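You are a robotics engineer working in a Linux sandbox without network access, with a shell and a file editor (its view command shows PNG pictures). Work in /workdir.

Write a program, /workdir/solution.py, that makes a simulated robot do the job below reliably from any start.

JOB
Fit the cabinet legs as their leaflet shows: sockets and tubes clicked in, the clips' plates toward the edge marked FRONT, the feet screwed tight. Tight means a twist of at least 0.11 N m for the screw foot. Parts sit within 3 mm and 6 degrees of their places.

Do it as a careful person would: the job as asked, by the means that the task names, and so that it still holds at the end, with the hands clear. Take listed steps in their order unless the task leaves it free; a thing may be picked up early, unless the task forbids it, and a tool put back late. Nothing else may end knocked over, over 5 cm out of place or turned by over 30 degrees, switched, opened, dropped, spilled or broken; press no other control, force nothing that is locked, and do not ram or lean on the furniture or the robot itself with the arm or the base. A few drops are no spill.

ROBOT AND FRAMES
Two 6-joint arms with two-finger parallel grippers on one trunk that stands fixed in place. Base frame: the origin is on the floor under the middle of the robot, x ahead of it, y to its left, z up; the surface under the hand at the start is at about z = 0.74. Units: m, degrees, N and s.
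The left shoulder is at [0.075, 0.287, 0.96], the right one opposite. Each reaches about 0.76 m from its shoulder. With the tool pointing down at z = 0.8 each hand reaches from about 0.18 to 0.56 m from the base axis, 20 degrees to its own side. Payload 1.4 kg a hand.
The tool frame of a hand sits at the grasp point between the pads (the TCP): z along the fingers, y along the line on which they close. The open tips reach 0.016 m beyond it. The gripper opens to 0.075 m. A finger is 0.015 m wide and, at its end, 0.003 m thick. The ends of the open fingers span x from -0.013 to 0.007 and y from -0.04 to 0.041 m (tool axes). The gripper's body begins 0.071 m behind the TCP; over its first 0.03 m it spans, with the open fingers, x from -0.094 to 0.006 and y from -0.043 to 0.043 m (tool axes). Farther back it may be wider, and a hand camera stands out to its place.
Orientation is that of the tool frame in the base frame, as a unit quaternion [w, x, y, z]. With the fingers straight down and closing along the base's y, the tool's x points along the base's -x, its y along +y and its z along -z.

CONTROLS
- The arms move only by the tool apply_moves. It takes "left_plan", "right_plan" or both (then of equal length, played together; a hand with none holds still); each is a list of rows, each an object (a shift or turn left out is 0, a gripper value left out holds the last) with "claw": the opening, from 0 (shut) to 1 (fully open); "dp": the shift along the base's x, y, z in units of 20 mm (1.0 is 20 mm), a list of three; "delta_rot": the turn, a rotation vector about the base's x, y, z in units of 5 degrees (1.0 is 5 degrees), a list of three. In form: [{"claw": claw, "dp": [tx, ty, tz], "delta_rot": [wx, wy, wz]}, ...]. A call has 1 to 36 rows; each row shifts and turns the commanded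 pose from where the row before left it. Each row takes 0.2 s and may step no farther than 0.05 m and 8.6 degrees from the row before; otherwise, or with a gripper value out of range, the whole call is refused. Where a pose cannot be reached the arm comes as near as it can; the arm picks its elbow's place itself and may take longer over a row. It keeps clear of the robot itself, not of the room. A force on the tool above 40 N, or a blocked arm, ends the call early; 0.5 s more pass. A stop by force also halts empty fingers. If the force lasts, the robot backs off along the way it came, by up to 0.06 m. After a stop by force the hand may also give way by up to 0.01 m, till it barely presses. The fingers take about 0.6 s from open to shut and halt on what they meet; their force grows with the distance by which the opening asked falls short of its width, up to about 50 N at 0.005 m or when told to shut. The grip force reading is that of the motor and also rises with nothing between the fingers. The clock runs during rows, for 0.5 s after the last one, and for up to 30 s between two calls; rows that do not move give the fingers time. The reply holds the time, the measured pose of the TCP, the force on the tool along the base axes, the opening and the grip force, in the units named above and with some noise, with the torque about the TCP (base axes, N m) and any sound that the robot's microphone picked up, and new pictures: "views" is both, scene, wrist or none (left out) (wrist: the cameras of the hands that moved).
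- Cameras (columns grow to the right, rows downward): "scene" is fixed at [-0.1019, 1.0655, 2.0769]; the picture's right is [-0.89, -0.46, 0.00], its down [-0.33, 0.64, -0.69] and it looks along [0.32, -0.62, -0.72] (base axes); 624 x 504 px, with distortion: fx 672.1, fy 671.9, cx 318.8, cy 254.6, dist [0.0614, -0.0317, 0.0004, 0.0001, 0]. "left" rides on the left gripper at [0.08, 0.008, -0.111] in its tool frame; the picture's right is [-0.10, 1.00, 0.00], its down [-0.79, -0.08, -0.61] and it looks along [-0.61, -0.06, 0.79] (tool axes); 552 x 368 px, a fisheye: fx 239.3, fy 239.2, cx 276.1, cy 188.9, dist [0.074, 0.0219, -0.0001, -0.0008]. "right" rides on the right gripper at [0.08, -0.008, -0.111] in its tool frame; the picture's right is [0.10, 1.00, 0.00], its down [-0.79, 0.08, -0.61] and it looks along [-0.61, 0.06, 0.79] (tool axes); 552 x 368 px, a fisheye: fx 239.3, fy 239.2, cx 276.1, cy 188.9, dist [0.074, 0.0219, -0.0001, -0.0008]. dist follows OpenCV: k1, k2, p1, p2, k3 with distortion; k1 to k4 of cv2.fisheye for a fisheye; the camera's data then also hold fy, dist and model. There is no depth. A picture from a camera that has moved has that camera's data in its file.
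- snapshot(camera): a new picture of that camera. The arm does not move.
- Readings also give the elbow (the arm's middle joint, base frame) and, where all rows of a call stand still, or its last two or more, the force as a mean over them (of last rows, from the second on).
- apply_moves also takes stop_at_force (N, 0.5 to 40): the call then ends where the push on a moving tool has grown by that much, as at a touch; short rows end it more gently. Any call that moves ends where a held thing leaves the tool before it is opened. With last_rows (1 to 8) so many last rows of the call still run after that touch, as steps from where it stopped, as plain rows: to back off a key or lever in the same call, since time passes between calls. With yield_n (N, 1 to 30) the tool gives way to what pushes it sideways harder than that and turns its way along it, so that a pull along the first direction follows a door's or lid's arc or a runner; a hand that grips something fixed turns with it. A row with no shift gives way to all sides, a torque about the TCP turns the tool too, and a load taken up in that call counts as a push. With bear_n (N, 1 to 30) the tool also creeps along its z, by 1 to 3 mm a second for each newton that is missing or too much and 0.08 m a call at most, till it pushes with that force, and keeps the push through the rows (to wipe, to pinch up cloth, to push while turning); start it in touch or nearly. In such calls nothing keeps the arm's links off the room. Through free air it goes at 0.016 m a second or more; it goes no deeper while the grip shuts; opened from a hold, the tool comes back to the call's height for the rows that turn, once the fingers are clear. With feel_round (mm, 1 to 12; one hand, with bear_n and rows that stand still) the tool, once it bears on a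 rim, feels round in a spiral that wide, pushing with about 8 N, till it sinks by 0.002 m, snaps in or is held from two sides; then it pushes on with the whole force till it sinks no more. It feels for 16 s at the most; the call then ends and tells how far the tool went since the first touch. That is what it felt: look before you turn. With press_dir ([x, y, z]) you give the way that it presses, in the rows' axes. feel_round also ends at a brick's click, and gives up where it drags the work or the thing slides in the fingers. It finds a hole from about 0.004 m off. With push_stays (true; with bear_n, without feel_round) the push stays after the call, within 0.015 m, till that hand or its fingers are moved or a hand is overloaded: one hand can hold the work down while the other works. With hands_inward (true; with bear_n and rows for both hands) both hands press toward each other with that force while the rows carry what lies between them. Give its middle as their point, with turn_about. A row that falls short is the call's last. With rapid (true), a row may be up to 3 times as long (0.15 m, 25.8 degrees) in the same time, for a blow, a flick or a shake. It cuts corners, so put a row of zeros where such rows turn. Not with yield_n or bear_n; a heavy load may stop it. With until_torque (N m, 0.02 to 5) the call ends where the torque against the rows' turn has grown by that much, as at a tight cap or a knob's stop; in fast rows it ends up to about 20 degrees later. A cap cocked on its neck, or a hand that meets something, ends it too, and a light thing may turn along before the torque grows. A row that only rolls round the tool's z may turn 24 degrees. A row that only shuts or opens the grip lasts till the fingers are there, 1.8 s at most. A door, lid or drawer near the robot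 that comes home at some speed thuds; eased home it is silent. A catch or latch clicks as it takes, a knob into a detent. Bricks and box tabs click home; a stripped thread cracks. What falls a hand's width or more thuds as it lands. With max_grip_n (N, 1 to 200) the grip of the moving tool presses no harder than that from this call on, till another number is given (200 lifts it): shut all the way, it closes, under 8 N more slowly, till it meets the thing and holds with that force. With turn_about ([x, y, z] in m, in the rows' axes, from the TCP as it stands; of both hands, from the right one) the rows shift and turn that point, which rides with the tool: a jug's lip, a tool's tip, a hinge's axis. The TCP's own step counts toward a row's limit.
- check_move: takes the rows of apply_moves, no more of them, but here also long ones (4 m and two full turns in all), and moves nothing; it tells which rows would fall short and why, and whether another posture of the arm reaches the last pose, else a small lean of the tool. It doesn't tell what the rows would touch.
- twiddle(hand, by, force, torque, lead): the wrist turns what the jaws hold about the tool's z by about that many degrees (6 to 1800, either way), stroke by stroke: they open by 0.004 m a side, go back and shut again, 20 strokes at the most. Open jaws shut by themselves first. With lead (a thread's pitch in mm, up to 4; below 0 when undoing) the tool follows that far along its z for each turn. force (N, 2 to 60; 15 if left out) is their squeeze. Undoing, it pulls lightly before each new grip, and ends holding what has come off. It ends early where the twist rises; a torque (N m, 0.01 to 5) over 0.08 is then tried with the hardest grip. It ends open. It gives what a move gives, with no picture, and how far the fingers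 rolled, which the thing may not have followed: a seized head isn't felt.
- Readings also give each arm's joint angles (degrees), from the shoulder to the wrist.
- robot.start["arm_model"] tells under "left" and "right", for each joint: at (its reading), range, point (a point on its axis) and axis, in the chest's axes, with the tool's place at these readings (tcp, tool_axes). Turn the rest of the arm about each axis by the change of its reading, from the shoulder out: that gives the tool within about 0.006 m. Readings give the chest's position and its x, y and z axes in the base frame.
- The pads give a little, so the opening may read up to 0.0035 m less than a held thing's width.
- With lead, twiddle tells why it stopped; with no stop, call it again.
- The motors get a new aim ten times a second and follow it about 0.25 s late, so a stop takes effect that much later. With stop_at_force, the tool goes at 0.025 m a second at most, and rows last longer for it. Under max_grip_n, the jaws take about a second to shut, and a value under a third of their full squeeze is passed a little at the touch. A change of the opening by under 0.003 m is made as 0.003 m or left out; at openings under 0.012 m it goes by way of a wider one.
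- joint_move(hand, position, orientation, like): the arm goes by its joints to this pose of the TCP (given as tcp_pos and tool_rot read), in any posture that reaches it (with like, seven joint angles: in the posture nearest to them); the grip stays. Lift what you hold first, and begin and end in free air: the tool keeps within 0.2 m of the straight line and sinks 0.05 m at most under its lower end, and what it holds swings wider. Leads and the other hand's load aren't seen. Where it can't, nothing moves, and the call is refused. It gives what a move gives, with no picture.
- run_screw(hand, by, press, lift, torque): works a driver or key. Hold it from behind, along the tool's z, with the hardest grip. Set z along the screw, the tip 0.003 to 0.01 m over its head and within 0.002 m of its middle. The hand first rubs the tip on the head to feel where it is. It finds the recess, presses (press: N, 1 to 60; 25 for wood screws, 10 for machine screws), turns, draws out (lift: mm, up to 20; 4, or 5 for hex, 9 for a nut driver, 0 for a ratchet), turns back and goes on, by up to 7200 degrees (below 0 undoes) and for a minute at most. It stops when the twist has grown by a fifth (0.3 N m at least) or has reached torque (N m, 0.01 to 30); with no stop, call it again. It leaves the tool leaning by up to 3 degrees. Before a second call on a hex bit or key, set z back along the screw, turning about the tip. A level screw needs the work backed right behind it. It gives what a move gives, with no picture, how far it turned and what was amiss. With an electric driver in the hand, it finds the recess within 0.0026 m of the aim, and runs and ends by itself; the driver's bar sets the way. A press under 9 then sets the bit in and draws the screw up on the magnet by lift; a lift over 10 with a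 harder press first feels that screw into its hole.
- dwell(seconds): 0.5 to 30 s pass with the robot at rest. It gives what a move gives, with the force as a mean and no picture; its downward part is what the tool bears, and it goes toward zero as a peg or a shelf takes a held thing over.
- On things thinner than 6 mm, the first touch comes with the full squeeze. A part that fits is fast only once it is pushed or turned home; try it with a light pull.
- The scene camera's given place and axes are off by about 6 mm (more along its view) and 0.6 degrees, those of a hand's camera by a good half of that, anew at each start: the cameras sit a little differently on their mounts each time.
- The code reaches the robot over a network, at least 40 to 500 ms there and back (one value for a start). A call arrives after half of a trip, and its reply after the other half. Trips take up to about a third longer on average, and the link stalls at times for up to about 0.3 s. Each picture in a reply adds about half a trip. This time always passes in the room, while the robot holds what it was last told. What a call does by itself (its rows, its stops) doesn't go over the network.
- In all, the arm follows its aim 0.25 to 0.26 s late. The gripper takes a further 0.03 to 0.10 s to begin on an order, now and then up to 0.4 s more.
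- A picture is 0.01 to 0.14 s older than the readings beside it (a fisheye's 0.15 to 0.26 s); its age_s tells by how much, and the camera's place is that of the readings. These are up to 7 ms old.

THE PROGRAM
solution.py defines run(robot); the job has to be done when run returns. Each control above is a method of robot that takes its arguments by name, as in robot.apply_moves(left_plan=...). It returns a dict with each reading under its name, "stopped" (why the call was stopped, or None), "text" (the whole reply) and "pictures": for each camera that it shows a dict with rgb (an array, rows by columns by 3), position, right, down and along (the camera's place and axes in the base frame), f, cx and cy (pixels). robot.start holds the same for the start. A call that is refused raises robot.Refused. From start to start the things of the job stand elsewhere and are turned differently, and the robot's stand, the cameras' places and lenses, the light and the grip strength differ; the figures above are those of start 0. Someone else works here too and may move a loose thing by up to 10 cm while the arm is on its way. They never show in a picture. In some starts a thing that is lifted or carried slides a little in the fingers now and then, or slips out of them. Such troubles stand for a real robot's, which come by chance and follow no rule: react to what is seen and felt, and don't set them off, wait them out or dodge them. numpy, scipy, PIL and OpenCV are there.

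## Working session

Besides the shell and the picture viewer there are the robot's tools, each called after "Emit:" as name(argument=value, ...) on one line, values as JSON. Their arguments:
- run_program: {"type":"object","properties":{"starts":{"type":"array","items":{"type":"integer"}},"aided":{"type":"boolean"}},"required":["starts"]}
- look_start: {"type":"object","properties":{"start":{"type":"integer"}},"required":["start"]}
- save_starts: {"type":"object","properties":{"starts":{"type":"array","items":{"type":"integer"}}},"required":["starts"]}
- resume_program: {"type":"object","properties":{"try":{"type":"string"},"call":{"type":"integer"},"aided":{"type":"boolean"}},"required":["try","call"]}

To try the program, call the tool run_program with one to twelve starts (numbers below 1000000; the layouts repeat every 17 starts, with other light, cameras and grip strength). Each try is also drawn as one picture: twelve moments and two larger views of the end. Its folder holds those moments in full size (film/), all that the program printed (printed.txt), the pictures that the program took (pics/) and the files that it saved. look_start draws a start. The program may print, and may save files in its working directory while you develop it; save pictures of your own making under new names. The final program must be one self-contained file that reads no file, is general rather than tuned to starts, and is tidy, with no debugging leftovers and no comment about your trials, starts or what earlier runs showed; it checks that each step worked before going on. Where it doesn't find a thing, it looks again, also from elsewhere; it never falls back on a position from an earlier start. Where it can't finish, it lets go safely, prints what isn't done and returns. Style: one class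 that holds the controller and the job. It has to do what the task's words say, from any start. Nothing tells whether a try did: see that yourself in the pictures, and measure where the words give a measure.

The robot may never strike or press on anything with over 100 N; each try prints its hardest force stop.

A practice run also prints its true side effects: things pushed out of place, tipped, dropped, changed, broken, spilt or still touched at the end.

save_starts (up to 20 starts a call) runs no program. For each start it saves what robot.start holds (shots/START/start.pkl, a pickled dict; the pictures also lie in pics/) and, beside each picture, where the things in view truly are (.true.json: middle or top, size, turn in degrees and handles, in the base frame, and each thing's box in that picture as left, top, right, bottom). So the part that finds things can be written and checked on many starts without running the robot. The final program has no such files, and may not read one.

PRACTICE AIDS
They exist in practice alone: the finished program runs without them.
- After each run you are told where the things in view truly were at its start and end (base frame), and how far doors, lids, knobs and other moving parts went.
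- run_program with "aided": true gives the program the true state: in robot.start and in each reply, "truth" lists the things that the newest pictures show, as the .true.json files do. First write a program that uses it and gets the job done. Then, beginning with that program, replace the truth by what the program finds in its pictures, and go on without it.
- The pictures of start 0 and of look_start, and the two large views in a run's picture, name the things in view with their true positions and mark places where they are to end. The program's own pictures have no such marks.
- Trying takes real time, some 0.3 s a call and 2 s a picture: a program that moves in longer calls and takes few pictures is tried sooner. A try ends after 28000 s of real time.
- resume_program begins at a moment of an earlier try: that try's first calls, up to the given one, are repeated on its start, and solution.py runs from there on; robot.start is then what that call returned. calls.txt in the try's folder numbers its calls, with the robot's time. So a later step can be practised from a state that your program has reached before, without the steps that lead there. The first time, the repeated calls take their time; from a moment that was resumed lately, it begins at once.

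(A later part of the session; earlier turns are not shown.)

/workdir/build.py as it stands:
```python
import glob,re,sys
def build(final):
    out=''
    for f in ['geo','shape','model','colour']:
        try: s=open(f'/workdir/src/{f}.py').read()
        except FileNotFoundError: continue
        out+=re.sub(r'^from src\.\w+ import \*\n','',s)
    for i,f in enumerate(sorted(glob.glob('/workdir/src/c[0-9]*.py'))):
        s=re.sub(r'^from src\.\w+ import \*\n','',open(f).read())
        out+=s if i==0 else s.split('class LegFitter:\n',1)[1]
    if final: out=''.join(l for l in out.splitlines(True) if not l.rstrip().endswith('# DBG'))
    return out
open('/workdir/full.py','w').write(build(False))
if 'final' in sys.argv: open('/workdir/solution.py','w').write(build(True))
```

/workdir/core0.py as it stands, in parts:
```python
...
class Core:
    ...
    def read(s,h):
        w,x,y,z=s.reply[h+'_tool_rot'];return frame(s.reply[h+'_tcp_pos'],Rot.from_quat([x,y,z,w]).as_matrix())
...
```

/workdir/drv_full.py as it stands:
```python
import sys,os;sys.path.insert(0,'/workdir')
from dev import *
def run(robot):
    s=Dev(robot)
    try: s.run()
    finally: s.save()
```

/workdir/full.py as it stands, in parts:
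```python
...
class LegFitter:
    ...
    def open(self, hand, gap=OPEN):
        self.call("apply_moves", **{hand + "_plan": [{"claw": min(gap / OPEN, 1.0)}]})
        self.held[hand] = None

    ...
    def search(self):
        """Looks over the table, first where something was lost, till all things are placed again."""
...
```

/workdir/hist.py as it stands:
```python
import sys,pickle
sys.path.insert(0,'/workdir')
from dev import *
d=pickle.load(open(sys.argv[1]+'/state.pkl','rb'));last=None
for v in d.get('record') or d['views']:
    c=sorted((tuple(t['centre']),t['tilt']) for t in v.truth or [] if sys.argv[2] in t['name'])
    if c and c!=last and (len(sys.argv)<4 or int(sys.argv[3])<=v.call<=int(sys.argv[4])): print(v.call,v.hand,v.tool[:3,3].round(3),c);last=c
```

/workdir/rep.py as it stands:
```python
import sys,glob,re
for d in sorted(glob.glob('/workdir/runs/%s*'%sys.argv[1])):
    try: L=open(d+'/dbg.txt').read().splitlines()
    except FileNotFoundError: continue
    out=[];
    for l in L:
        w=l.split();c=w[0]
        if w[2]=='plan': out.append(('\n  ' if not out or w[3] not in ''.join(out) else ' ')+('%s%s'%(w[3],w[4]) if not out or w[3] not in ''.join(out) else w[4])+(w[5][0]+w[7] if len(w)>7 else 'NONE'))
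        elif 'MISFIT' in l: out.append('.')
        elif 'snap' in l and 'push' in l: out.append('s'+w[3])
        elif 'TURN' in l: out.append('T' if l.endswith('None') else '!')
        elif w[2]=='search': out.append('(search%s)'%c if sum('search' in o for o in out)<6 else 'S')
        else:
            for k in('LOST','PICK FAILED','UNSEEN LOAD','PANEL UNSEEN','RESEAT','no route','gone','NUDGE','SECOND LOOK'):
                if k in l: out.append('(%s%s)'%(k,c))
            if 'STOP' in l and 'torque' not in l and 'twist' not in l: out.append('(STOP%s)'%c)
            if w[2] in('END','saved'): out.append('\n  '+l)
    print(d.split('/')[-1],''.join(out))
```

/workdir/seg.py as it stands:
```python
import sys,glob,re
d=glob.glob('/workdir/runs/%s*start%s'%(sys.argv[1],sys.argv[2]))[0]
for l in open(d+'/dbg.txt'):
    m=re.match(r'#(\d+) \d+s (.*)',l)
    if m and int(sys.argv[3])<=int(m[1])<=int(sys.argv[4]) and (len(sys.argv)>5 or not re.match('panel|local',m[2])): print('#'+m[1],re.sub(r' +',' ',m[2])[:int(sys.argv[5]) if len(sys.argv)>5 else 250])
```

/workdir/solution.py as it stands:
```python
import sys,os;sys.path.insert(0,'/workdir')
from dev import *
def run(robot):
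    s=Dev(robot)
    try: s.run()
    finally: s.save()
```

Emit:
run_program(starts=[62,63,64,65,66,67], aided=true)

```text
start 62: the program ran to its end; ended at 817 s after 321 calls; force stops 0; side effects: none; picture: runs/033_start62/film.png
truly, at the start (base frame, m): cabinet floor panel middle [0.425, -0.06, 0.749], turned 90.0 degrees; plinth clip middle [0.339, 0.258, 0.751], turned -74.0 degrees; plinth clip middle [0.317, 0.19, 0.751], turned -96.0 degrees; leg socket middle [0.693, 0.268, 0.759], turned -139.0 degrees; leg tube middle [0.52, 0.144, 0.782], turned -95.0 degrees; screw foot middle [0.397, -0.362, 0.766], turned -97.0 degrees; leg socket middle [0.612, -0.403, 0.759], turned -25.0 degrees; leg tube middle [0.495, 0.278, 0.756], turned 103.0 degrees; screw foot middle [0.342, -0.468, 0.759], turned -96.0 degrees; leg socket middle [0.57, 0.231, 0.759], turned -77.0 degrees; leg tube middle [0.42, 0.203, 0.756], turned -122.0 degrees; screw foot middle [0.467, -0.481, 0.759], turned -85.0 degrees; leg socket middle [0.57, -0.311, 0.759], turned -87.0 degrees; leg tube middle [0.431, 0.314, 0.782], turned -100.0 degrees; screw foot middle [0.321, -0.32, 0.759], turned 133.0 degrees; thick pine block middle [0.442, -0.328, 0.753], turned -97.0 degrees
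truly, at the end (base frame, m): cabinet floor panel middle [0.424, -0.061, 0.749], turned 90.0 degrees; plinth clip middle [0.339, 0.258, 0.751], turned -74.0 degrees; plinth clip middle [0.317, 0.19, 0.751], turned -96.0 degrees; leg socket middle [0.755, 0.242, 0.759], turned -130.0 degrees; leg tube middle [0.52, 0.144, 0.782], turned -95.0 degrees; screw foot middle [0.397, -0.362, 0.766], turned -97.0 degrees; leg socket middle [0.35, 0.064, 0.768], turned -90.0 degrees; leg tube middle [0.495, 0.278, 0.756], turned 103.0 degrees; screw foot middle [0.342, -0.468, 0.759], turned -96.0 degrees; leg socket middle [0.494, 0.065, 0.768], turned -180.0 degrees; leg tube middle [0.42, 0.203, 0.756], turned -122.0 degrees; screw foot middle [0.467, -0.481, 0.759], turned -85.0 degrees; leg socket middle [0.495, -0.186, 0.768], turned 0.0 degrees; leg tube middle [0.431, 0.314, 0.782], turned -100.0 degrees; screw foot middle [0.321, -0.32, 0.759], turned 133.0 degrees; green lever breaker middle [0.425, -0.54, 0.778], turned -93.0 degrees
Not done: socket of the first back leg, tube of the first front leg, tube of the second front leg, tube of the first back leg, tube of the second back leg, clip of the first front leg, clip of the second front leg, foot of the first front leg, foot of the second front leg, foot of the first back leg, foot of the second back leg

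start 63: the program ran to its end; ended at 2896 s after 1308 calls; force stops 0; side effects: none; picture: runs/033_start63/film.png
truly, at the start (base frame, m): cabinet floor panel middle [0.361, -0.033, 0.749], turned -90.0 degrees; plinth clip middle [0.225, 0.293, 0.751], turned 52.0 degrees; plinth clip middle [0.253, 0.212, 0.751], turned -103.0 degrees; leg socket middle [0.489, 0.293, 0.759], turned -107.0 degrees; leg tube middle [0.419, 0.178, 0.782], turned -107.0 degrees; screw foot middle [0.449, -0.447, 0.759], turned 8.0 degrees; leg socket middle [0.524, -0.357, 0.759], turned -90.0 degrees; leg tube middle [0.402, 0.248, 0.782], turned -107.0 degrees; screw foot middle [0.33, -0.455, 0.759], turned -131.0 degrees; leg socket middle [0.531, 0.108, 0.759], turned -84.0 degrees; leg tube middle [0.324, 0.19, 0.782], turned -73.0 degrees; screw foot middle [0.2, -0.283, 0.759], turned 12.0 degrees; leg socket middle [0.529, -0.161, 0.759], turned -179.0 degrees; leg tube middle [0.327, 0.305, 0.782], turned -85.0 degrees; screw foot middle [0.27, -0.305, 0.757], turned 155.0 degrees; thick pine block middle [0.349, -0.335, 0.753], turned -93.0 degrees
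truly, at the end (base frame, m): cabinet floor panel middle [0.362, -0.035, 0.749], turned -90.0 degrees; plinth clip middle [0.284, -0.16, 0.797], turned -90.0 degrees; plinth clip middle [0.283, 0.09, 0.797], turned -90.0 degrees; leg socket middle [0.435, 0.09, 0.767], turned 0.0 degrees; leg tube middle [0.435, 0.09, 0.805], turned -31.0 degrees; screw foot middle [0.435, 0.09, 0.847], turned 9.0 degrees; leg socket middle [0.435, -0.16, 0.767], turned 0.0 degrees; leg tube middle [0.291, 0.09, 0.805], turned -62.0 degrees; screw foot middle [0.435, -0.16, 0.846], turned -131.0 degrees; leg socket middle [0.291, 0.09, 0.767], turned -180.0 degrees; leg tube middle [0.435, -0.16, 0.805], turned -58.0 degrees; screw foot middle [0.291, 0.089, 0.847], turned -153.0 degrees; leg socket middle [0.291, -0.16, 0.767], turned -90.0 degrees; leg tube middle [0.291, -0.16, 0.805], turned -8.0 degrees; screw foot middle [0.291, -0.16, 0.847], turned -71.0 degrees; green lever breaker middle [0.325, -0.54, 0.778], turned -93.0 degrees
All four legs are fitted and tight.

start 64: the program did not end by itself; ended at 15863 s after 9150 calls; force stops 1, the hardest at 47 N; side effects: none; picture: runs/033_start64/film.png
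truly, at the start (base frame, m): cabinet floor panel middle [0.384, 0.011, 0.749], turned -91.0 degrees; plinth clip middle [0.297, 0.349, 0.751], turned -66.0 degrees; plinth clip middle [0.27, 0.27, 0.751], turned -84.0 degrees; leg socket middle [0.58, 0.336, 0.759], turned -99.0 degrees; leg tube middle [0.564, 0.128, 0.782], turned -57.0 degrees; screw foot middle [0.27, -0.328, 0.759], turned 169.0 degrees; leg socket middle [0.625, -0.418, 0.759], turned 155.0 degrees; leg tube middle [0.457, 0.239, 0.782], turned -72.0 degrees; screw foot middle [0.653, -0.299, 0.759], turned 108.0 degrees; leg socket middle [0.551, 0.235, 0.759], turned -91.0 degrees; leg tube middle [0.37, 0.263, 0.782], turned -55.0 degrees; screw foot middle [0.353, -0.426, 0.759], turned 122.0 degrees; leg socket middle [0.536, -0.217, 0.759], turned -74.0 degrees; leg tube middle [0.421, 0.335, 0.782], turned -70.0 degrees; screw foot middle [0.528, -0.295, 0.759], turned -98.0 degrees; thick pine block middle [0.395, -0.28, 0.753], turned -90.0 degrees
truly, at the end (base frame, m): cabinet floor panel middle [0.414, -0.012, 0.749], turned -87.0 degrees; plinth clip middle [0.329, 0.109, 0.797], turned -87.0 degrees; plinth clip middle [0.356, -0.142, 0.797], turned 78.0 degrees; leg socket middle [0.349, -0.141, 0.767], turned -87.0 degrees; leg tube middle [0.349, -0.141, 0.806], turned 20.0 degrees; screw foot middle [0.48, 0.116, 0.846], turned 129.0 degrees; leg socket middle [0.337, 0.109, 0.767], turned -87.0 degrees; leg tube middle [0.48, 0.116, 0.805], turned -9.0 degrees; screw foot middle [0.653, -0.299, 0.759], turned 108.0 degrees; leg socket middle [0.48, 0.116, 0.767], turned -177.0 degrees; leg tube middle [0.493, -0.134, 0.805], turned -153.0 degrees; screw foot middle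 [0.349, -0.141, 0.848], turned -83.0 degrees; leg socket middle [0.493, -0.134, 0.767], turned -177.0 degrees; leg tube middle [0.337, 0.109, 0.805], turned -23.0 degrees; screw foot middle [0.493, -0.134, 0.846], turned 12.0 degrees; thick pine block middle [0.395, -0.28, 0.753], turned -90.0 degrees

start 65: the program ran to its end; ended at 692 s after 339 calls; force stops 1, the hardest at 40 N; side effects: none; picture: runs/033_start65/film.png
truly, at the start (base frame, m): cabinet floor panel middle [0.392, -0.113, 0.749], turned -92.0 degrees; plinth clip middle [0.251, 0.202, 0.751], turned 95.0 degrees; plinth clip middle [0.312, 0.112, 0.751], turned -78.0 degrees; leg socket middle [0.607, 0.243, 0.759], turned -96.0 degrees; leg tube middle [0.469, 0.159, 0.782], turned -121.0 degrees; screw foot middle [0.26, -0.503, 0.759], turned -55.0 degrees; leg socket middle [0.651, -0.334, 0.759], turned -76.0 degrees; leg tube middle [0.454, 0.245, 0.782], turned -81.0 degrees; screw foot middle [0.447, -0.427, 0.766], turned -92.0 degrees; leg socket middle [0.55, 0.115, 0.759], turned -68.0 degrees; leg tube middle [0.457, 0.098, 0.782], turned -81.0 degrees; screw foot middle [0.276, -0.414, 0.759], turned 137.0 degrees; leg socket middle [0.555, -0.353, 0.759], turned -51.0 degrees; leg tube middle [0.372, 0.222, 0.756], turned -32.0 degrees; screw foot middle [0.655, -0.415, 0.759], turned 172.0 degrees; thick pine block middle [0.409, -0.385, 0.753], turned -92.0 degrees
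truly, at the end (base frame, m): cabinet floor panel middle [0.549, -0.139, 0.749], turned -164.0 degrees; plinth clip middle [0.251, 0.202, 0.751], turned 95.0 degrees; plinth clip middle [0.312, 0.112, 0.751], turned -78.0 degrees; leg socket middle [0.689, -0.174, 0.767], turned 106.0 degrees; leg tube middle [0.469, 0.159, 0.782], turned -121.0 degrees; screw foot middle [0.26, -0.503, 0.759], turned -55.0 degrees; leg socket middle [0.325, -0.188, 0.759], turned -22.0 degrees; leg tube middle [0.454, 0.245, 0.782], turned -81.0 degrees; screw foot middle [0.447, -0.427, 0.766], turned -92.0 degrees; leg socket middle [0.649, -0.035, 0.768], turned 106.0 degrees; leg tube middle [0.46, 0.102, 0.782], turned -79.0 degrees; screw foot middle [0.276, -0.414, 0.759], turned 137.0 degrees; leg socket middle [0.449, -0.244, 0.767], turned 106.0 degrees; leg tube middle [0.372, 0.222, 0.756], turned -32.0 degrees; screw foot middle [0.655, -0.415, 0.759], turned 172.0 degrees; green lever breaker middle [0.375, -0.59, 0.778], turned -93.0 degrees
Not done: socket of the second front leg, tube of the first front leg, tube of the second front leg, tube of the first back leg, tube of the second back leg, clip of the first front leg, clip of the second front leg, foot of the first front leg, foot of the second front leg, foot of the first back leg, foot of the second back leg

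start 66: the program ran to its end; ended at 2110 s after 954 calls; force stops 0; side effects: none; picture: runs/033_start66/film.png
truly, at the start (base frame, m): cabinet floor panel middle [0.351, -0.059, 0.749], turned -87.0 degrees; plinth clip middle [0.243, 0.295, 0.751], turned 47.0 degrees; plinth clip middle [0.217, 0.197, 0.751], turned -94.0 degrees; leg socket middle [0.578, 0.278, 0.759], turned -96.0 degrees; leg tube middle [0.396, 0.172, 0.756], turned -35.0 degrees; screw foot middle [0.59, -0.317, 0.759], turned -96.0 degrees; leg socket middle [0.6, -0.447, 0.759], turned 108.0 degrees; leg tube middle [0.389, 0.3, 0.782], turned -93.0 degrees; screw foot middle [0.31, -0.461, 0.759], turned -171.0 degrees; leg socket middle [0.491, 0.186, 0.759], turned -94.0 degrees; leg tube middle [0.388, 0.245, 0.782], turned -81.0 degrees; screw foot middle [0.219, -0.29, 0.759], turned 131.0 degrees; leg socket middle [0.483, -0.301, 0.759], turned -80.0 degrees; leg tube middle [0.317, 0.224, 0.756], turned 87.0 degrees; screw foot middle [0.495, -0.427, 0.759], turned 20.0 degrees; thick pine block middle [0.345, -0.33, 0.753], turned -90.0 degrees
truly, at the end (base frame, m): cabinet floor panel middle [0.35, -0.059, 0.749], turned -87.0 degrees; plinth clip middle [0.277, -0.187, 0.797], turned -88.0 degrees; plinth clip middle [0.266, 0.062, 0.797], turned -88.0 degrees; leg socket middle [0.418, 0.069, 0.767], turned 93.0 degrees; leg tube middle [0.285, -0.187, 0.805], turned 122.0 degrees; screw foot middle [0.285, -0.187, 0.847], turned 41.0 degrees; leg socket middle [0.285, -0.187, 0.767], turned -87.0 degrees; leg tube middle [0.429, -0.181, 0.805], turned -76.0 degrees; screw foot middle [0.429, -0.181, 0.846], turned -50.0 degrees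; leg socket middle [0.274, 0.063, 0.767], turned 93.0 degrees; leg tube middle [0.418, 0.069, 0.805], turned 12.0 degrees; screw foot middle [0.274, 0.063, 0.846], turned -78.0 degrees; leg socket middle [0.429, -0.181, 0.767], turned 3.0 degrees; leg tube middle [0.274, 0.063, 0.805], turned 38.0 degrees; screw foot middle [0.418, 0.069, 0.847], turned 126.0 degrees; green lever breaker middle [0.325, -0.54, 0.778], turned -93.0 degrees
All four legs are fitted and tight.

start 67: the program ran to its end; ended at 1967 s after 1034 calls; force stops 0; side effects: none; picture: runs/033_start67/film.png
truly, at the start (base frame, m): cabinet floor panel middle [0.382, -0.05, 0.749], turned 90.0 degrees; plinth clip middle [0.267, 0.292, 0.751], turned -58.0 degrees; plinth clip middle [0.228, 0.206, 0.751], turned -91.0 degrees; leg socket middle [0.518, 0.273, 0.759], turned -102.0 degrees; leg tube middle [0.392, 0.169, 0.782], turned -89.0 degrees; screw foot middle [0.209, -0.293, 0.759], turned 35.0 degrees; leg socket middle [0.479, -0.476, 0.759], turned -86.0 degrees; leg tube middle [0.412, 0.268, 0.756], turned -80.0 degrees; screw foot middle [0.265, -0.437, 0.759], turned -73.0 degrees; leg socket middle [0.525, 0.182, 0.759], turned -67.0 degrees; leg tube middle [0.316, 0.16, 0.782], turned -79.0 degrees; screw foot middle [0.576, -0.378, 0.759], turned -171.0 degrees; leg socket middle [0.588, -0.275, 0.759], turned -99.0 degrees; leg tube middle [0.34, 0.293, 0.782], turned -71.0 degrees; screw foot middle [0.5, -0.282, 0.759], turned -27.0 degrees; thick pine block middle [0.345, -0.33, 0.753], turned -90.0 degrees
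truly, at the end (base frame, m): cabinet floor panel middle [0.382, -0.051, 0.749], turned 90.0 degrees; plinth clip middle [0.461, -0.176, 0.798], turned 90.0 degrees; plinth clip middle [0.46, 0.074, 0.798], turned 90.0 degrees; leg socket middle [0.453, 0.074, 0.767], turned 0.0 degrees; leg tube middle [0.31, -0.176, 0.805], turned -14.0 degrees; screw foot middle [0.311, -0.176, 0.847], turned -9.0 degrees; leg socket middle [0.453, -0.176, 0.767], turned 90.0 degrees; leg tube middle [0.309, 0.074, 0.805], turned -60.0 degrees; screw foot middle [0.452, 0.074, 0.847], turned -12.0 degrees; leg socket middle [0.31, -0.176, 0.767], turned -90.0 degrees; leg tube middle [0.453, -0.176, 0.805], turned -79.0 degrees; screw foot middle [0.309, 0.074, 0.847], turned 40.0 degrees; leg socket middle [0.309, 0.074, 0.767], turned -90.0 degrees; leg tube middle [0.453, 0.074, 0.805], turned 5.0 degrees; screw foot middle [0.454, -0.176, 0.847], turned 4.0 degrees; green lever breaker middle [0.325, -0.54, 0.778], turned -93.0 degrees
All four legs are fitted and tight.
```

```bash
cd /workdir; python3 rep.py 033 | cut -c1-900; ls runs/033_start64
```

```text
033_start62 
  socket1l30.....(SECOND LOOK#143)(PANEL UNSEEN#144)(search#164) 1l30..s12 0r30.s18 3r30.s12 2l50(SECOND LOOK#247)(search#260) 2l60(no route#271)(no route#271)(no route#271)(no route#271)(no route#271)(no route#271)(no route#271)(no route#271) 2NONE(NUDGE#279)(search#300) 2NONE(NUDGE#300) 2NONE(NUDGE#300) 2NONE(NUDGE#300) 2NONE(NUDGE#300)(search#319) 2NONE(NUDGE#319) 2NONE(NUDGE#319) 2NONE(NUDGE#319)
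  #321 816s END {'socket': [2], 'tube': [1, 0, 3, 2], 'clip': [1, 0], 'foot': [1, 0, 3, 2]}
  #321 816s saved state cpu 253 real 952
033_start63 (search#100)(search#123)(search#161)
  socket3r30.s12 2l30....s18 1r30..s12 0l30..s12
  tube3r30.s18 2l10..s18 1l20....s18 0l10..s18
  clip1l-10..... 0l10...
  foot3r10.TTTTTTT!! 2r30.TTTTTTT!! 1r-0(SECOND LOOK#782)(search#795) 1r-0(SECOND LOOK#799)(search#812) 1r-0(SECOND LOOK#816)(search#829) 1r-0(SECOND LOOK#833)S 1r-0(SECOND LOOK#850)S 1r-0(SECOND LOOK#867)S 1r-0(SECOND LOOK#884)S 1r-0(SECOND LOOK#902)S 1r-0(SECOND LOOK#919)S 1r-0(SECOND LOOK#936)S 1r-0(SECOND LOOK#953)S 1r-0(SECOND LOOK#971)SSS 1r-50 1r10.TTTTTT!! 0NONES 0r-0(SECOND LOOK#1167)S 0r-0..TTTTTT!!
  #1308 2896s END {'socket': [], 'tube': [], 'clip': [], 'foot': []}
  #1308 2896s saved state cpu 350 real 2983
033_start64 
  socket3r30.s18 2l30..s18 1l30..(STOP#170)..... 1r30(SECOND LOOK#234)(PANEL UNSEEN#235)(search#254) 1l30..s18 0r30..s12
  tube3l-0 3r10..s12 2l10.s12 1l20... 0l10..s18
  clip1l-0 1r10.. 0l10..
  foot3r10.TTTTTTTTTT!! 2r-0 2l10.TTTTTT!!! 1r10.TTTTTTTTTTTTTTTTTTTTTTTTTTTTTTTTTTTTTTTTTTTTTTTTTTTTTTTTTTTTTTTTTTTTTTTTTTTTTTTTTTTTTTTTTTTTTTTTTTTTTTTTTTTTTTTTTTTTTTTTTTTTTTTTTTTTTTTTTTTTTTTTTTTTTTTTTTTTTTTTTTTTTTTTTTTTTTTTTTTTTTTTTTTTTTTTTTTTTTTTTTTTTTTTTTTTTTTTTTTTTTTTTTTTTTTTTTTTTTTTTTTTTTTTTTTTTTTTTTTTTTTTTTTTTTTTTTTTTTTTTTTTTTTTTTTTTTTTTTTTTTTTTTTTTTTTTTTTTTTTTTTTTTTTTTTTTTTTTTTTTTTTTTTTTTTTTTTTTTTTTT
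033_start65 
  socket2l30....s18 3r30....s12 0l30(SECOND LOOK#198)(UNSEEN LOAD#199)(search#214) 0l30..s12 1r40.(SECOND LOOK#277).(SECOND LOOK#286)(PANEL UNSEEN#287)(search#308) 1r30(SECOND LOOK#319)(PANEL UNSEEN#320)(search#338) 1NONE(NUDGE#338) 1NONE(NUDGE#338) 1NONE(NUDGE#338) 1NONE(NUDGE#338) 1NONE(NUDGE#338) 1NONE(NUDGE#338) 1NONE(NUDGE#338) 1NONE(NUDGE#338)
  #339 692s END {'socket': [1], 'tube': [2, 3, 0, 1], 'clip': [0, 1], 'foot': [2, 3, 0, 1]}
  #339 692s saved state cpu 235 real 904
033_start66 
  socket3r30..s12 2l30.s12 1r30.s12 0l30.s12
  tube3l-0 3r10.s6 2l10.s18 1l-50 1r10.s18 0l-90 0l-40 0l10.s18
  clip1l-0 1r10.. 0l-0..
  foot3r10.TTTTTT!! 2r20..TTTTTT!! 1r-0(SECOND LOOK#656)(search#669) 1r-20 1r10.TTTTTT!! 0r50(PICK FAILED#793)(search#807) 0NONE(NUDGE#807)(search#827) 0r-40 0r10.TTTTTT!!
  #954 2110s END {'socket': [], 'tube': [], 'clip': [], 'foot': []}
  #954 2110s saved state cpu 226 real 2338
033_start67 
  socket0r30.s12 1l30..................s29 2l30..s29 3r20...s12
  tube0r20.s18 1l10.s18 2r30.s18 3l-40 3l10.s24
  clip0l-0 0r10..... 1l-10..
  foot0r10.TTTTTT!! 1r30.TTTTTTT!! 2r-0.TTTTTT!! 3r-0.TTTTTT!!
  #1034 1966s END {'socket': [], 'tube': [], 'clip': [], 'foot': []}
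  #1034 1966s saved state cpu 162 real 2266
calls.txt
dbg.txt
film
film.png
o
pics
printed.txt
solution.py
```

```bash
cd /workdir && python3 seg.py 033 65 255 340 200 | grep -v "load 0.[5-9]" | head -60; python3 hist.py runs/033_start65 panel | cut -c1-140; python3 hist.py runs/033_start65 socket 180 340 | cut -c1-220
```

```text
#255 pegs 0.64 -3.0
#257 panel 0.75 [-1.7 1.8 -0.6 0.2 0.1 -0.1]
#264  start [ 2.5 -0.2 12.8] [-0.1 -0.2 -0.1] lag [0.5 0.3 0.5] F [2.0, -0.8, -1.3] Tz 0.03 gap 0.0369 ['stops so far: 1, the hardest at 40 N']
#265  offered [1.1 7.4 8.2] [ 2.8 0.2 -0.6] lag [-0.9 -4.8 -7.6] F [-0.5, -3.3, 20.4] Tz 0.13 gap 0.0369 ['stops so far: 1, the hardest at 40 N']
#266 load 0.4 0.1 -1.7 -1.6 5.0 -0.1 -0.0
#266 panel 0.72 [-1.7 -3.4 -2.2 -0.2 -0.1 0.7]
#266  MISFIT socket [2.9 5. 7.2] [3.1 0.7] -1.4
#274  start [-2.4 0.3 11.2] [ 0. -0.2 0.1] lag [ 0.8 -2.2 -0.2] F [3.1, -0.7, -0.8] Tz -0.05 gap 0.0369 ['stops so far: 1, the hardest at 40 N']
#275  offered [-3.5 1.9 6.8] [ 1.2 0.5 -0.2] lag [ 1.5 -3.5 -7.8] F [-2.0, -7.0, 25.7] Tz 0.26 gap 0.0369 ['stops so far: 1, the hardest at 40 N']
#276 load 0.31 0.3 0.4 0.4 2.2 0.5 -0.0
#277 SECOND LOOK
#278 load 0.49 0.2 0.7 0.3 -0.2 0.1 0.0
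#278 panel 0.73 [ 0.2 0.9 -1.4 -0.2 0. -0.4]
#278  MISFIT socket [-0.2 1.8 5. ] [ 0.5 -5.3] 0.8
#279  push 6 [-0.6 -0.3 2.1] [ 0.5 -1.3 90.6] lag [-1.9 -6.1 -8. ] F [-1.1, -6.5, 24.0] Tz 0.51 gap 0.0369 ['stops so far: 1, the hardest at 40 N']
#280  push 12 [-3.2 -1.2 -0. ] [ 0.8 -1. 90.6] lag [ -1.3 -11.4 -9.8] F [0.4, -4.8, 25.4] Tz 0.47 gap 0.0369 ['stops so far: 1, the hardest at 40 N']
#281  push 18 [-3.6 -1.5 -0.7] [ 0.7 -0.8 90.6] lag [ -0.9 -17. -12.1] F [-0.5, -7.1, 26.9] Tz 0.42 gap 0.0369 ['stops so far: 1, the hardest at 40 N']
#282  push 24 [-5.5 -1.9 -2.5] [ 0.8 -0.5 90.6] lag [ -1.2 -19.3 -13.1] F [0.7, -6.6, 30.3] Tz 0.59 gap 0.0369 ['stops so far: 1, the hardest at 40 N']
#283  push 29 [-6. -2.2 -3.3] [ 0.6 -0.5 90.7] lag [ -1.3 -23.9 -13.7] F [-2.0, -4.4, 31.6] Tz 0.41 gap 0.0369 ['stops so far: 1, the hardest at 40 N']
#284  push 34 [-5.7 -2.7 -4.2] [ 0.3 -0.5 90.8] lag [ -2.8 -28.4 -14.4] F [-1.1, -1.7, 32.3] Tz 0.36 gap 0.0369 ['stops so far: 1, the hardest at 40 N']
#285 panel 0.21 [-0.5 -2. -1.8 0.5 -0. -0.7]
#286 SECOND LOOK
#287 panel 0.21 [-0.1 -2.5 -2.1 0.5 -0.2 -0.5]
#287 PANEL UNSEEN
#294  put [-0.9 0.6 -0.2] [-0.2 0.1 -0. ] lag [ 0.8 -2.4 -3.4] F [-1.0, -0.3, 6.2] Tz 0.03 gap 0.0369 ['stops so far: 1, the hardest at 40 N']
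#308 panel 0.13 [ 1.4 -1.8 -0.4 -0.6 0.5 -2.2]
#308 panel 0.06 [-0. 0.1 0.9 -0.4 0.5 -0.7]
#308 search 0.17 6 {'socket': 0, 'tube': 0, 'foot': 0, 'clip': 0, 'block': 0}
#308 plan socket 1 right 0.4 30
#311 pick right socket [ 0.4413 -0.0737 0.7581] 0.56 -0.3 -0.2 0.1 0.0 -0.1 -0.0
#313 lowered [ 0.2 -0.3 -1. ]
#316 pegs 0.49 6.0
#318 panel 0.15 [ 8.7 2.7 -3.4 -0.3 0.4 0. ]
#319 SECOND LOOK
#320 panel 0.15 [ 7. 1.4 -2.8 -0.3 0.3 0.5]
#320 PANEL UNSEEN
#324  put [ 0.7 -0.2 -2.4] [-0. 0.1 0.2] lag [-1. 0.8 -0.9] F [-0.7, -0.1, 2.8] Tz 0.06 gap 0.0369 ['stops so far: 1, the hardest at 40 N']
#338 panel 0.09 [ 1.5 -3.7 -1.3 0.2 -0.6 -2. ]
#338 panel 0.07 [-0.6 3. 0.3 -0.3 -0. 0.2]
#338 search 0.17 6 {'socket': 0, 'tube': 0, 'foot': 0, 'clip': 0, 'block': 0}
#338 plan socket 1 None
#338 NUDGE socket [ 0.6986 -0.1499 0.7444] None
#338 plan socket 1 None
#338 NUDGE socket [ 0.6986 -0.1499 0.7444] None
#338 plan socket 1 None
#338 NUDGE socket [ 0.6986 -0.1499 0.7444] None
#338 plan socket 1 None
#338 NUDGE socket [ 0.6986 -0.1499 0.7444] None
#338 plan socket 1 None
#338 NUDGE socket [ 0.6986 -0.1499 0.7444] None
#338 plan socket 1 None
#338 NUDGE socket [ 0.6986 -0.1499 0.7444] None
#338 plan socket 1 None
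#338 NUDGE socket [ 0.6986 -0.1499 0.7444] None
#338 plan socket 1 None
#338 NUDGE socket [ 0.6986 -0.1499 0.7444] None
#339 END {'socket': [1], 'tube': [2, 3, 0, 1], 'clip': [0, 1], 'foot': [2, 3, 0, 1]}
#339 saved state cpu 235 real 904
0 left [0.284 0.424 1.001] [((0.392, -0.113, 0.749), 0)]
291 right [ 0.435 -0.073  0.815] [((0.549, -0.139, 0.749), 0)]
181 right [ 0.468 -0.225  0.79 ] [((0.46, -0.24, 0.773), 1), ((0.47, 0.009, 0.767), 0), ((0.55, 0.115, 0.759), 0), ((0.651, -0.334, 0.759), 0)]
187 right [ 0.466 -0.223  0.819] [((0.46, -0.241, 0.767), 1), ((0.47, 0.009, 0.767), 0), ((0.55, 0.115, 0.759), 0), ((0.651, -0.334, 0.759), 0)]
197 left [0.546 0.131 0.812] [((0.46, -0.241, 0.767), 1), ((0.47, 0.009, 0.767), 0), ((0.552, 0.114, 0.759), 0), ((0.651, -0.334, 0.759), 0)]
204 left [0.532 0.155 0.876] [((0.46, -0.241, 0.767), 1), ((0.47, 0.009, 0.767), 0), ((0.556, 0.116, 0.759), 0), ((0.651, -0.334, 0.759), 0)]
222 left [0.546 0.135 0.806] [((0.46, -0.241, 0.767), 1), ((0.47, 0.009, 0.767), 0), ((0.553, 0.117, 0.79), 0), ((0.651, -0.334, 0.759), 0)]
224 left [0.329 0.03  0.808] [((0.327, 0.018, 0.793), 1), ((0.46, -0.241, 0.767), 1), ((0.47, 0.009, 0.767), 0), ((0.651, -0.334, 0.759), 0)]
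233 left [0.33  0.028 0.791] [((0.329, 0.016, 0.777), 0), ((0.46, -0.241, 0.767), 1), ((0.47, 0.009, 0.767), 0), ((0.651, -0.334, 0.759), 0)]
240 left [0.328 0.027 0.788] [((0.326, 0.015, 0.774), 1), ((0.46, -0.241, 0.767), 1), ((0.47, 0.009, 0.767), 0), ((0.651, -0.334, 0.759), 0)]
246 left [0.324 0.03  0.817] [((0.326, 0.015, 0.768), 1), ((0.46, -0.241, 0.767), 1), ((0.47, 0.009, 0.767), 0), ((0.651, -0.334, 0.759), 0)]
255 right [ 0.66  -0.318  0.808] [((0.326, 0.015, 0.768), 1), ((0.46, -0.241, 0.767), 1), ((0.47, 0.009, 0.767), 0), ((0.652, -0.337, 0.79), 0)]
257 right [ 0.324 -0.237  0.808] [((0.316, -0.242, 0.792), 2), ((0.326, 0.015, 0.768), 1), ((0.46, -0.241, 0.767), 1), ((0.47, 0.009, 0.767), 0)]
266 right [ 0.326 -0.226  0.792] [((0.319, -0.232, 0.777), 0), ((0.326, 0.015, 0.768), 1), ((0.46, -0.241, 0.767), 1), ((0.47, 0.009, 0.767), 0)]
276 right [ 0.321 -0.225  0.793] [((0.315, -0.233, 0.777), 6), ((0.326, 0.015, 0.768), 1), ((0.46, -0.241, 0.767), 1), ((0.47, 0.009, 0.767), 0)]
278 right [ 0.322 -0.225  0.791] [((0.315, -0.233, 0.775), 6), ((0.326, 0.015, 0.768), 1), ((0.46, -0.241, 0.767), 1), ((0.47, 0.009, 0.767), 0)]
285 right [ 0.317 -0.227  0.781] [((0.315, -0.233, 0.77), 6), ((0.326, 0.015, 0.768), 1), ((0.46, -0.241, 0.767), 1), ((0.47, 0.009, 0.767), 0)]
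291 right [ 0.435 -0.073  0.815] [((0.44, -0.088, 0.798), 7), ((0.449, -0.244, 0.767), 0), ((0.649, -0.035, 0.768), 1), ((0.689, -0.174, 0.767), 0)]
298 right [ 0.421 -0.097  0.867] [((0.438, -0.088, 0.777), 0), ((0.449, -0.244, 0.767), 0), ((0.649, -0.035, 0.768), 1), ((0.689, -0.174, 0.767), 0)]
316 right [ 0.44  -0.075  0.827] [((0.439, -0.089, 0.81), 0), ((0.449, -0.244, 0.767), 0), ((0.649, -0.035, 0.768), 1), ((0.689, -0.174, 0.767), 0)]
318 right [ 0.32  -0.22   0.809] [((0.312, -0.232, 0.793), 1), ((0.449, -0.244, 0.767), 0), ((0.649, -0.035, 0.768), 1), ((0.689, -0.174, 0.767), 0)]
322 right [ 0.328 -0.178  0.814] [((0.323, -0.186, 0.798), 1), ((0.449, -0.244, 0.767), 0), ((0.649, -0.035, 0.768), 1), ((0.689, -0.174, 0.767), 0)]
328 right [ 0.361 -0.173  0.876] [((0.325, -0.188, 0.759), 0), ((0.449, -0.244, 0.767), 0), ((0.649, -0.035, 0.768), 1), ((0.689, -0.174, 0.767), 0)]
```

```bash
cd /workdir && grep -n "plan foot 1" runs/033_start64/dbg.txt | head -2; python3 - <<'EOF'
import re
L=open('/workdir/runs/033_start64/dbg.txt').read().splitlines()
i=[k for k,l in enumerate(L) if 'plan foot 1' in l][0]
n=0
for l in L[i:]:
    if re.search('TURN|INSPECT|stroke|MISFIT|offered|REVIEW',l):
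        n+=1
        if n<44: print(re.sub(r' +',' ',l)[:200])
print([ (l.split()[0],l.split()[3:]) for l in L[i:] if ' stroke ' in l][:6])
EOF
```

```text
407:#776 1605s plan foot 1 right 0.1 10
#790 1638s offered [ 0.6 0. 12.2] [ 0.1 -0.1 -0.1] lag [-0.2 1.1 -2.8] F [-1.1, -0.2, 4.4] Tz -0.06 gap 0.0471 ['stops so far: 1, the hardest at 47 N']
#791 1638s MISFIT foot [ 0.6 0.6 12.1] [-3.3 -2.6] -30.1
#794 1641s INSPECT foot 1 0.84 -0.1 0.2 11.3 0.0 -0.1 0.0
#797 1648s INSPECT foot 1 0.68 -0.6 0.1 12.4 -0.0 -0.2 0.0
#799 1652s stroke right 216 0
#802 1662s TURN h 12.4 224 free 0.08 0.08 [] [2.6, 1.4, 5.1] None
#805 1671s INSPECT foot 1 0.62 -0.6 0.2 12.3 -0.0 -0.2 0.0
#808 1682s TURN h 12.3 224 free 0.07 0.08 [] [3.8, 1.7, 5.5] None
#811 1690s INSPECT foot 1 0.63 -0.6 0.2 10.6 -0.0 -0.2 0.0
#814 1701s TURN h 10.6 224 free 0.11 0.11 [] [2.4, 1.3, 7.8] None
#817 1709s INSPECT foot 1 0.64 -0.5 0.3 9.2 -0.1 -0.2 0.0
#820 1721s TURN h 9.2 224 free 0.05 0.06 [] [3.2, 1.3, 4.6] None
#823 1729s INSPECT foot 1 0.64 -0.4 0.2 9.1 -0.1 -0.1 0.0
#826 1740s TURN h 9.1 224 free 0.1 0.06 [] [4.7, 2.6, 1.2] None
#829 1748s INSPECT foot 1 0.63 -0.6 -0.0 8.7 -0.0 -0.2 -0.0
#832 1759s TURN h 8.7 224 free 0.05 0.04 [] [2.0, 0.4, 3.9] None
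#835 1767s INSPECT foot 1 0.63 -0.2 0.4 9.0 -0.1 -0.1 0.0
#838 1778s TURN h 9.0 224 free 0.08 0.12 [] [4.5, 2.0, 3.8] None
#841 1787s INSPECT foot 1 0.62 -0.6 0.1 8.7 -0.0 -0.2 -0.0
#844 1798s TURN h 8.7 224 free 0.04 0.08 [] [3.9, 0.9, 1.1] None
#847 1806s INSPECT foot 1 0.61 -0.6 0.2 9.2 -0.1 -0.2 -0.0
#850 1817s TURN h 9.2 224 free 0.06 0.08 [] [4.7, 0.6, 2.9] None
#853 1826s INSPECT foot 1 0.63 -0.5 0.2 8.9 -0.1 -0.2 -0.0
#856 1836s TURN h 8.9 224 free 0.03 0.07 [] [5.0, 1.7, 3.0] None
#859 1845s INSPECT foot 1 0.62 -0.6 0.1 8.6 -0.0 -0.2 0.0
#862 1856s TURN h 8.6 224 free 0.06 0.04 [] [3.2, 0.6, 4.1] None
#865 1864s INSPECT foot 1 0.62 -0.3 0.3 9.1 -0.1 -0.1 -0.0
#868 1875s TURN h 9.1 224 free 0.02 0.05 [] [-1.2, -0.5, 2.7] None
#871 1884s INSPECT foot 1 0.61 -0.4 0.2 8.8 -0.1 -0.1 -0.0
#875 1896s TURN h 8.8 224 free 0.07 0.08 [] [3.8, 0.8, 5.4] None
#878 1904s INSPECT foot 1 0.62 -0.5 0.2 8.8 -0.1 -0.2 0.0
#881 1916s TURN h 8.8 224 free 0.04 0.06 [] [3.7, 0.4, 4.5] None
#884 1924s INSPECT foot 1 0.62 -0.5 0.2 8.7 -0.1 -0.2 -0.0
#887 1935s TURN h 8.7 224 free 0.04 0.07 [] [2.4, 0.9, 3.9] None
#890 1944s INSPECT foot 1 0.64 -0.3 0.3 8.1 -0.1 -0.1 -0.0
#895 1950s INSPECT foot 1 0.7 -0.5 0.2 8.0 -0.0 -0.2 0.0
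#897 1954s stroke right 216 0
#900 1964s TURN h 8.0 224 free 0.04 0.07 [] [-0.3, 0.0, 2.1] None
#903 1972s INSPECT foot 1 0.63 -0.5 0.2 8.2 -0.0 -0.1 -0.0
#906 1983s TURN h 8.2 224 free 0.06 0.05 [] [4.0, 1.3, 5.4] None
#909 1992s INSPECT foot 1 0.63 -0.5 0.3 7.6 -0.0 -0.2 -0.0
#912 2003s TURN h 7.6 224 free 0.06 0.08 [] [5.5, 1.5, 3.2] None
#915 2011s INSPECT foot 1 0.62 -0.6 0.1 7.6 -0.1 -0.2 -0.0
[('#799', ['right', '216', '0']), ('#897', ['right', '216', '0']), ('#995', ['right', '216', '0']), ('#1093', ['right', '216', '0']), ('#1190', ['right', '216', '0']), ('#1290', ['right', '216', '0'])]
```

```bash
cd /workdir && python3 seg.py 033 62 240 300 200 | head -40; python3 seg.py 033 65 190 200 250; sed -n 190,200p runs/033_start65/calls.txt; grep -n "stops so far" runs/033_start65/dbg.txt | head -1 | cut -c1-200
```

```text
#242 panel 0.86 [ 0.4 1.3 0.6 -0. -0. 0.3]
#242 INSPECT socket 3 0.83 -0.2 -0.2 -0.9 -0.0 -0.1 -0.0
#242 plan socket 2 left 3.1 50
#246 pick left socket [0.7029 0.2396 0.7409] 0.05 0.0 0.0 0.0 0.0 0.0 0.0
#247 SECOND LOOK
#248 pick left socket [0.7029 0.2396 0.7409] 0.04 0.0 0.0 0.0 0.0 0.0 0.0
#260 panel 0.83 [-1. -1.3 0.7 -0.3 0.1 -0.2]
#260 search 0.17 6 {'socket': 0, 'tube': 0, 'foot': 0, 'clip': 0, 'block': 0}
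#260 plan socket 2 left 5.9 60
#263 pick left socket [0.7736 0.2672 0.7404] 0.42 4.8 0.9 -1.4 -0.1 0.2 0.0
#268 lowered [-1.2 0. -0.4]
#271 load 0.43 -2.5 0.8 -1.1 1.3 3.6 -0.1
#271 pegs 0.31 0.0
#271 no route left [ 0.3457 -0.1337 0.8134]
#271 no route left [ 0.406 -0.0192 0.8134]
#271 no route left [ 0.3608 -0.0566 0.8134]
#271 no route left [ 0.3944 -0.0853 0.8134]
#271 no route left [ 0.3884 -0.1315 0.8134]
#271 no route left [ 0.4013 -0.1113 0.8134]
#271 no route left [ 0.3774 -0.1118 0.8134]
#271 no route left [ 0.3578 -0.1199 0.8134]
#273 load 0.55 2.4 -0.0 0.6 0.4 -1.2 0.0
#277  put [ 0.1 -0.4 -1.1] [-0. -0. -0.1] lag [-0.3 2. -3.5] F [0.3, -0.1, 2.5] Tz -0.03 gap 0.0357 
#279 plan socket 2 None
#279 NUDGE socket [0.7736 0.2672 0.7404] ('left', array([0.7715, 0.3099, 0.7559]), array([0.7613, 0.2718, 0.7559]))
#285 lowered [-1. 0.6 1.1]
#300 panel 0.84 [-0.5 1.2 1.4 -0.2 0.1 -0.1]
#300 search 0.17 6 {'socket': 0, 'tube': 0, 'foot': 0, 'clip': 0, 'block': 0}
#300 plan socket 2 None
#300 NUDGE socket [0.7655 0.2326 0.7415] None
#300 plan socket 2 None
#300 NUDGE socket [0.7655 0.2326 0.7415] None
#300 plan socket 2 None
#300 NUDGE socket [0.7655 0.2326 0.7415] None
#300 plan socket 2 None
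#300 NUDGE socket [0.7655 0.2326 0.7415] ('left', array([0.7642, 0.275 , 0.7593]), array([0.7579, 0.2515, 0.7593]))
#191 pick left socket [0.5454 0.1333 0.7399] 0.77 -0.8 0.1 -0.5 0.0 -0.0 -0.0
#194 lowered [ 0.8 -0.8 0.6]
#197 load 0.06 0.0 0.0 0.0 0.0 0.0 0.0
#198 SECOND LOOK
#199 load 0.06 0.0 0.0 0.0 0.0 0.0 0.0
#199 UNSEEN LOAD left [545.9 130.5 812.2] lag [-0.9 0.6 1.5] F [6.9, -2.0, -2.5] T [-0.04, -0.03, 0.02] gap 0.0369 0.0 ['stops so far: 1, the hardest at 40 N']
190 390.8 s apply_moves
191 390.8 s snapshot
192 392.2 s apply_moves
193 393.4 s apply_moves
194 395.2 s apply_moves
195 396.1 s apply_moves
196 397.6 s apply_moves
197 397.6 s snapshot
198 399.8 s dwell
199 399.8 s snapshot
200 402.7 s apply_moves
72:#199 400s UNSEEN LOAD left [545.9 130.5 812.2] lag [-0.9  0.6  1.5] F [6.9, -2.0, -2.5] T [-0.04, -0.03, 0.02] gap 0.0369 0.0 ['stops so far: 1, the hardest at 40 N']
```

```bash
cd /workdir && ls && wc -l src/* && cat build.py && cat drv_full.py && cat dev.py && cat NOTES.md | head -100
```

```text
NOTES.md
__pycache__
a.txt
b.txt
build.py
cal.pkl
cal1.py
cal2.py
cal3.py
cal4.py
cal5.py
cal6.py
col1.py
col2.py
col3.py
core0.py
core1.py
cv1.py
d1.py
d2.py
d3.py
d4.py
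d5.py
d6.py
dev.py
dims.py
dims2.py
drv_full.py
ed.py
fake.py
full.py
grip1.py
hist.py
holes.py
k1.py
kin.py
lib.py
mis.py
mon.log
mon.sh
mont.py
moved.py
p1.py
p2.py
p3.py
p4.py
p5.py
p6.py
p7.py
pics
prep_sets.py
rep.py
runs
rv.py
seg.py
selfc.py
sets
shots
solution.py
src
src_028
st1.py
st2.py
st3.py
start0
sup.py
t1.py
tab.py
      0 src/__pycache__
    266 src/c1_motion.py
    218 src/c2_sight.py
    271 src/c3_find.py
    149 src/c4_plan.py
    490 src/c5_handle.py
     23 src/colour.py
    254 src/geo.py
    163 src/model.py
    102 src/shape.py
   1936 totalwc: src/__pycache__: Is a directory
```

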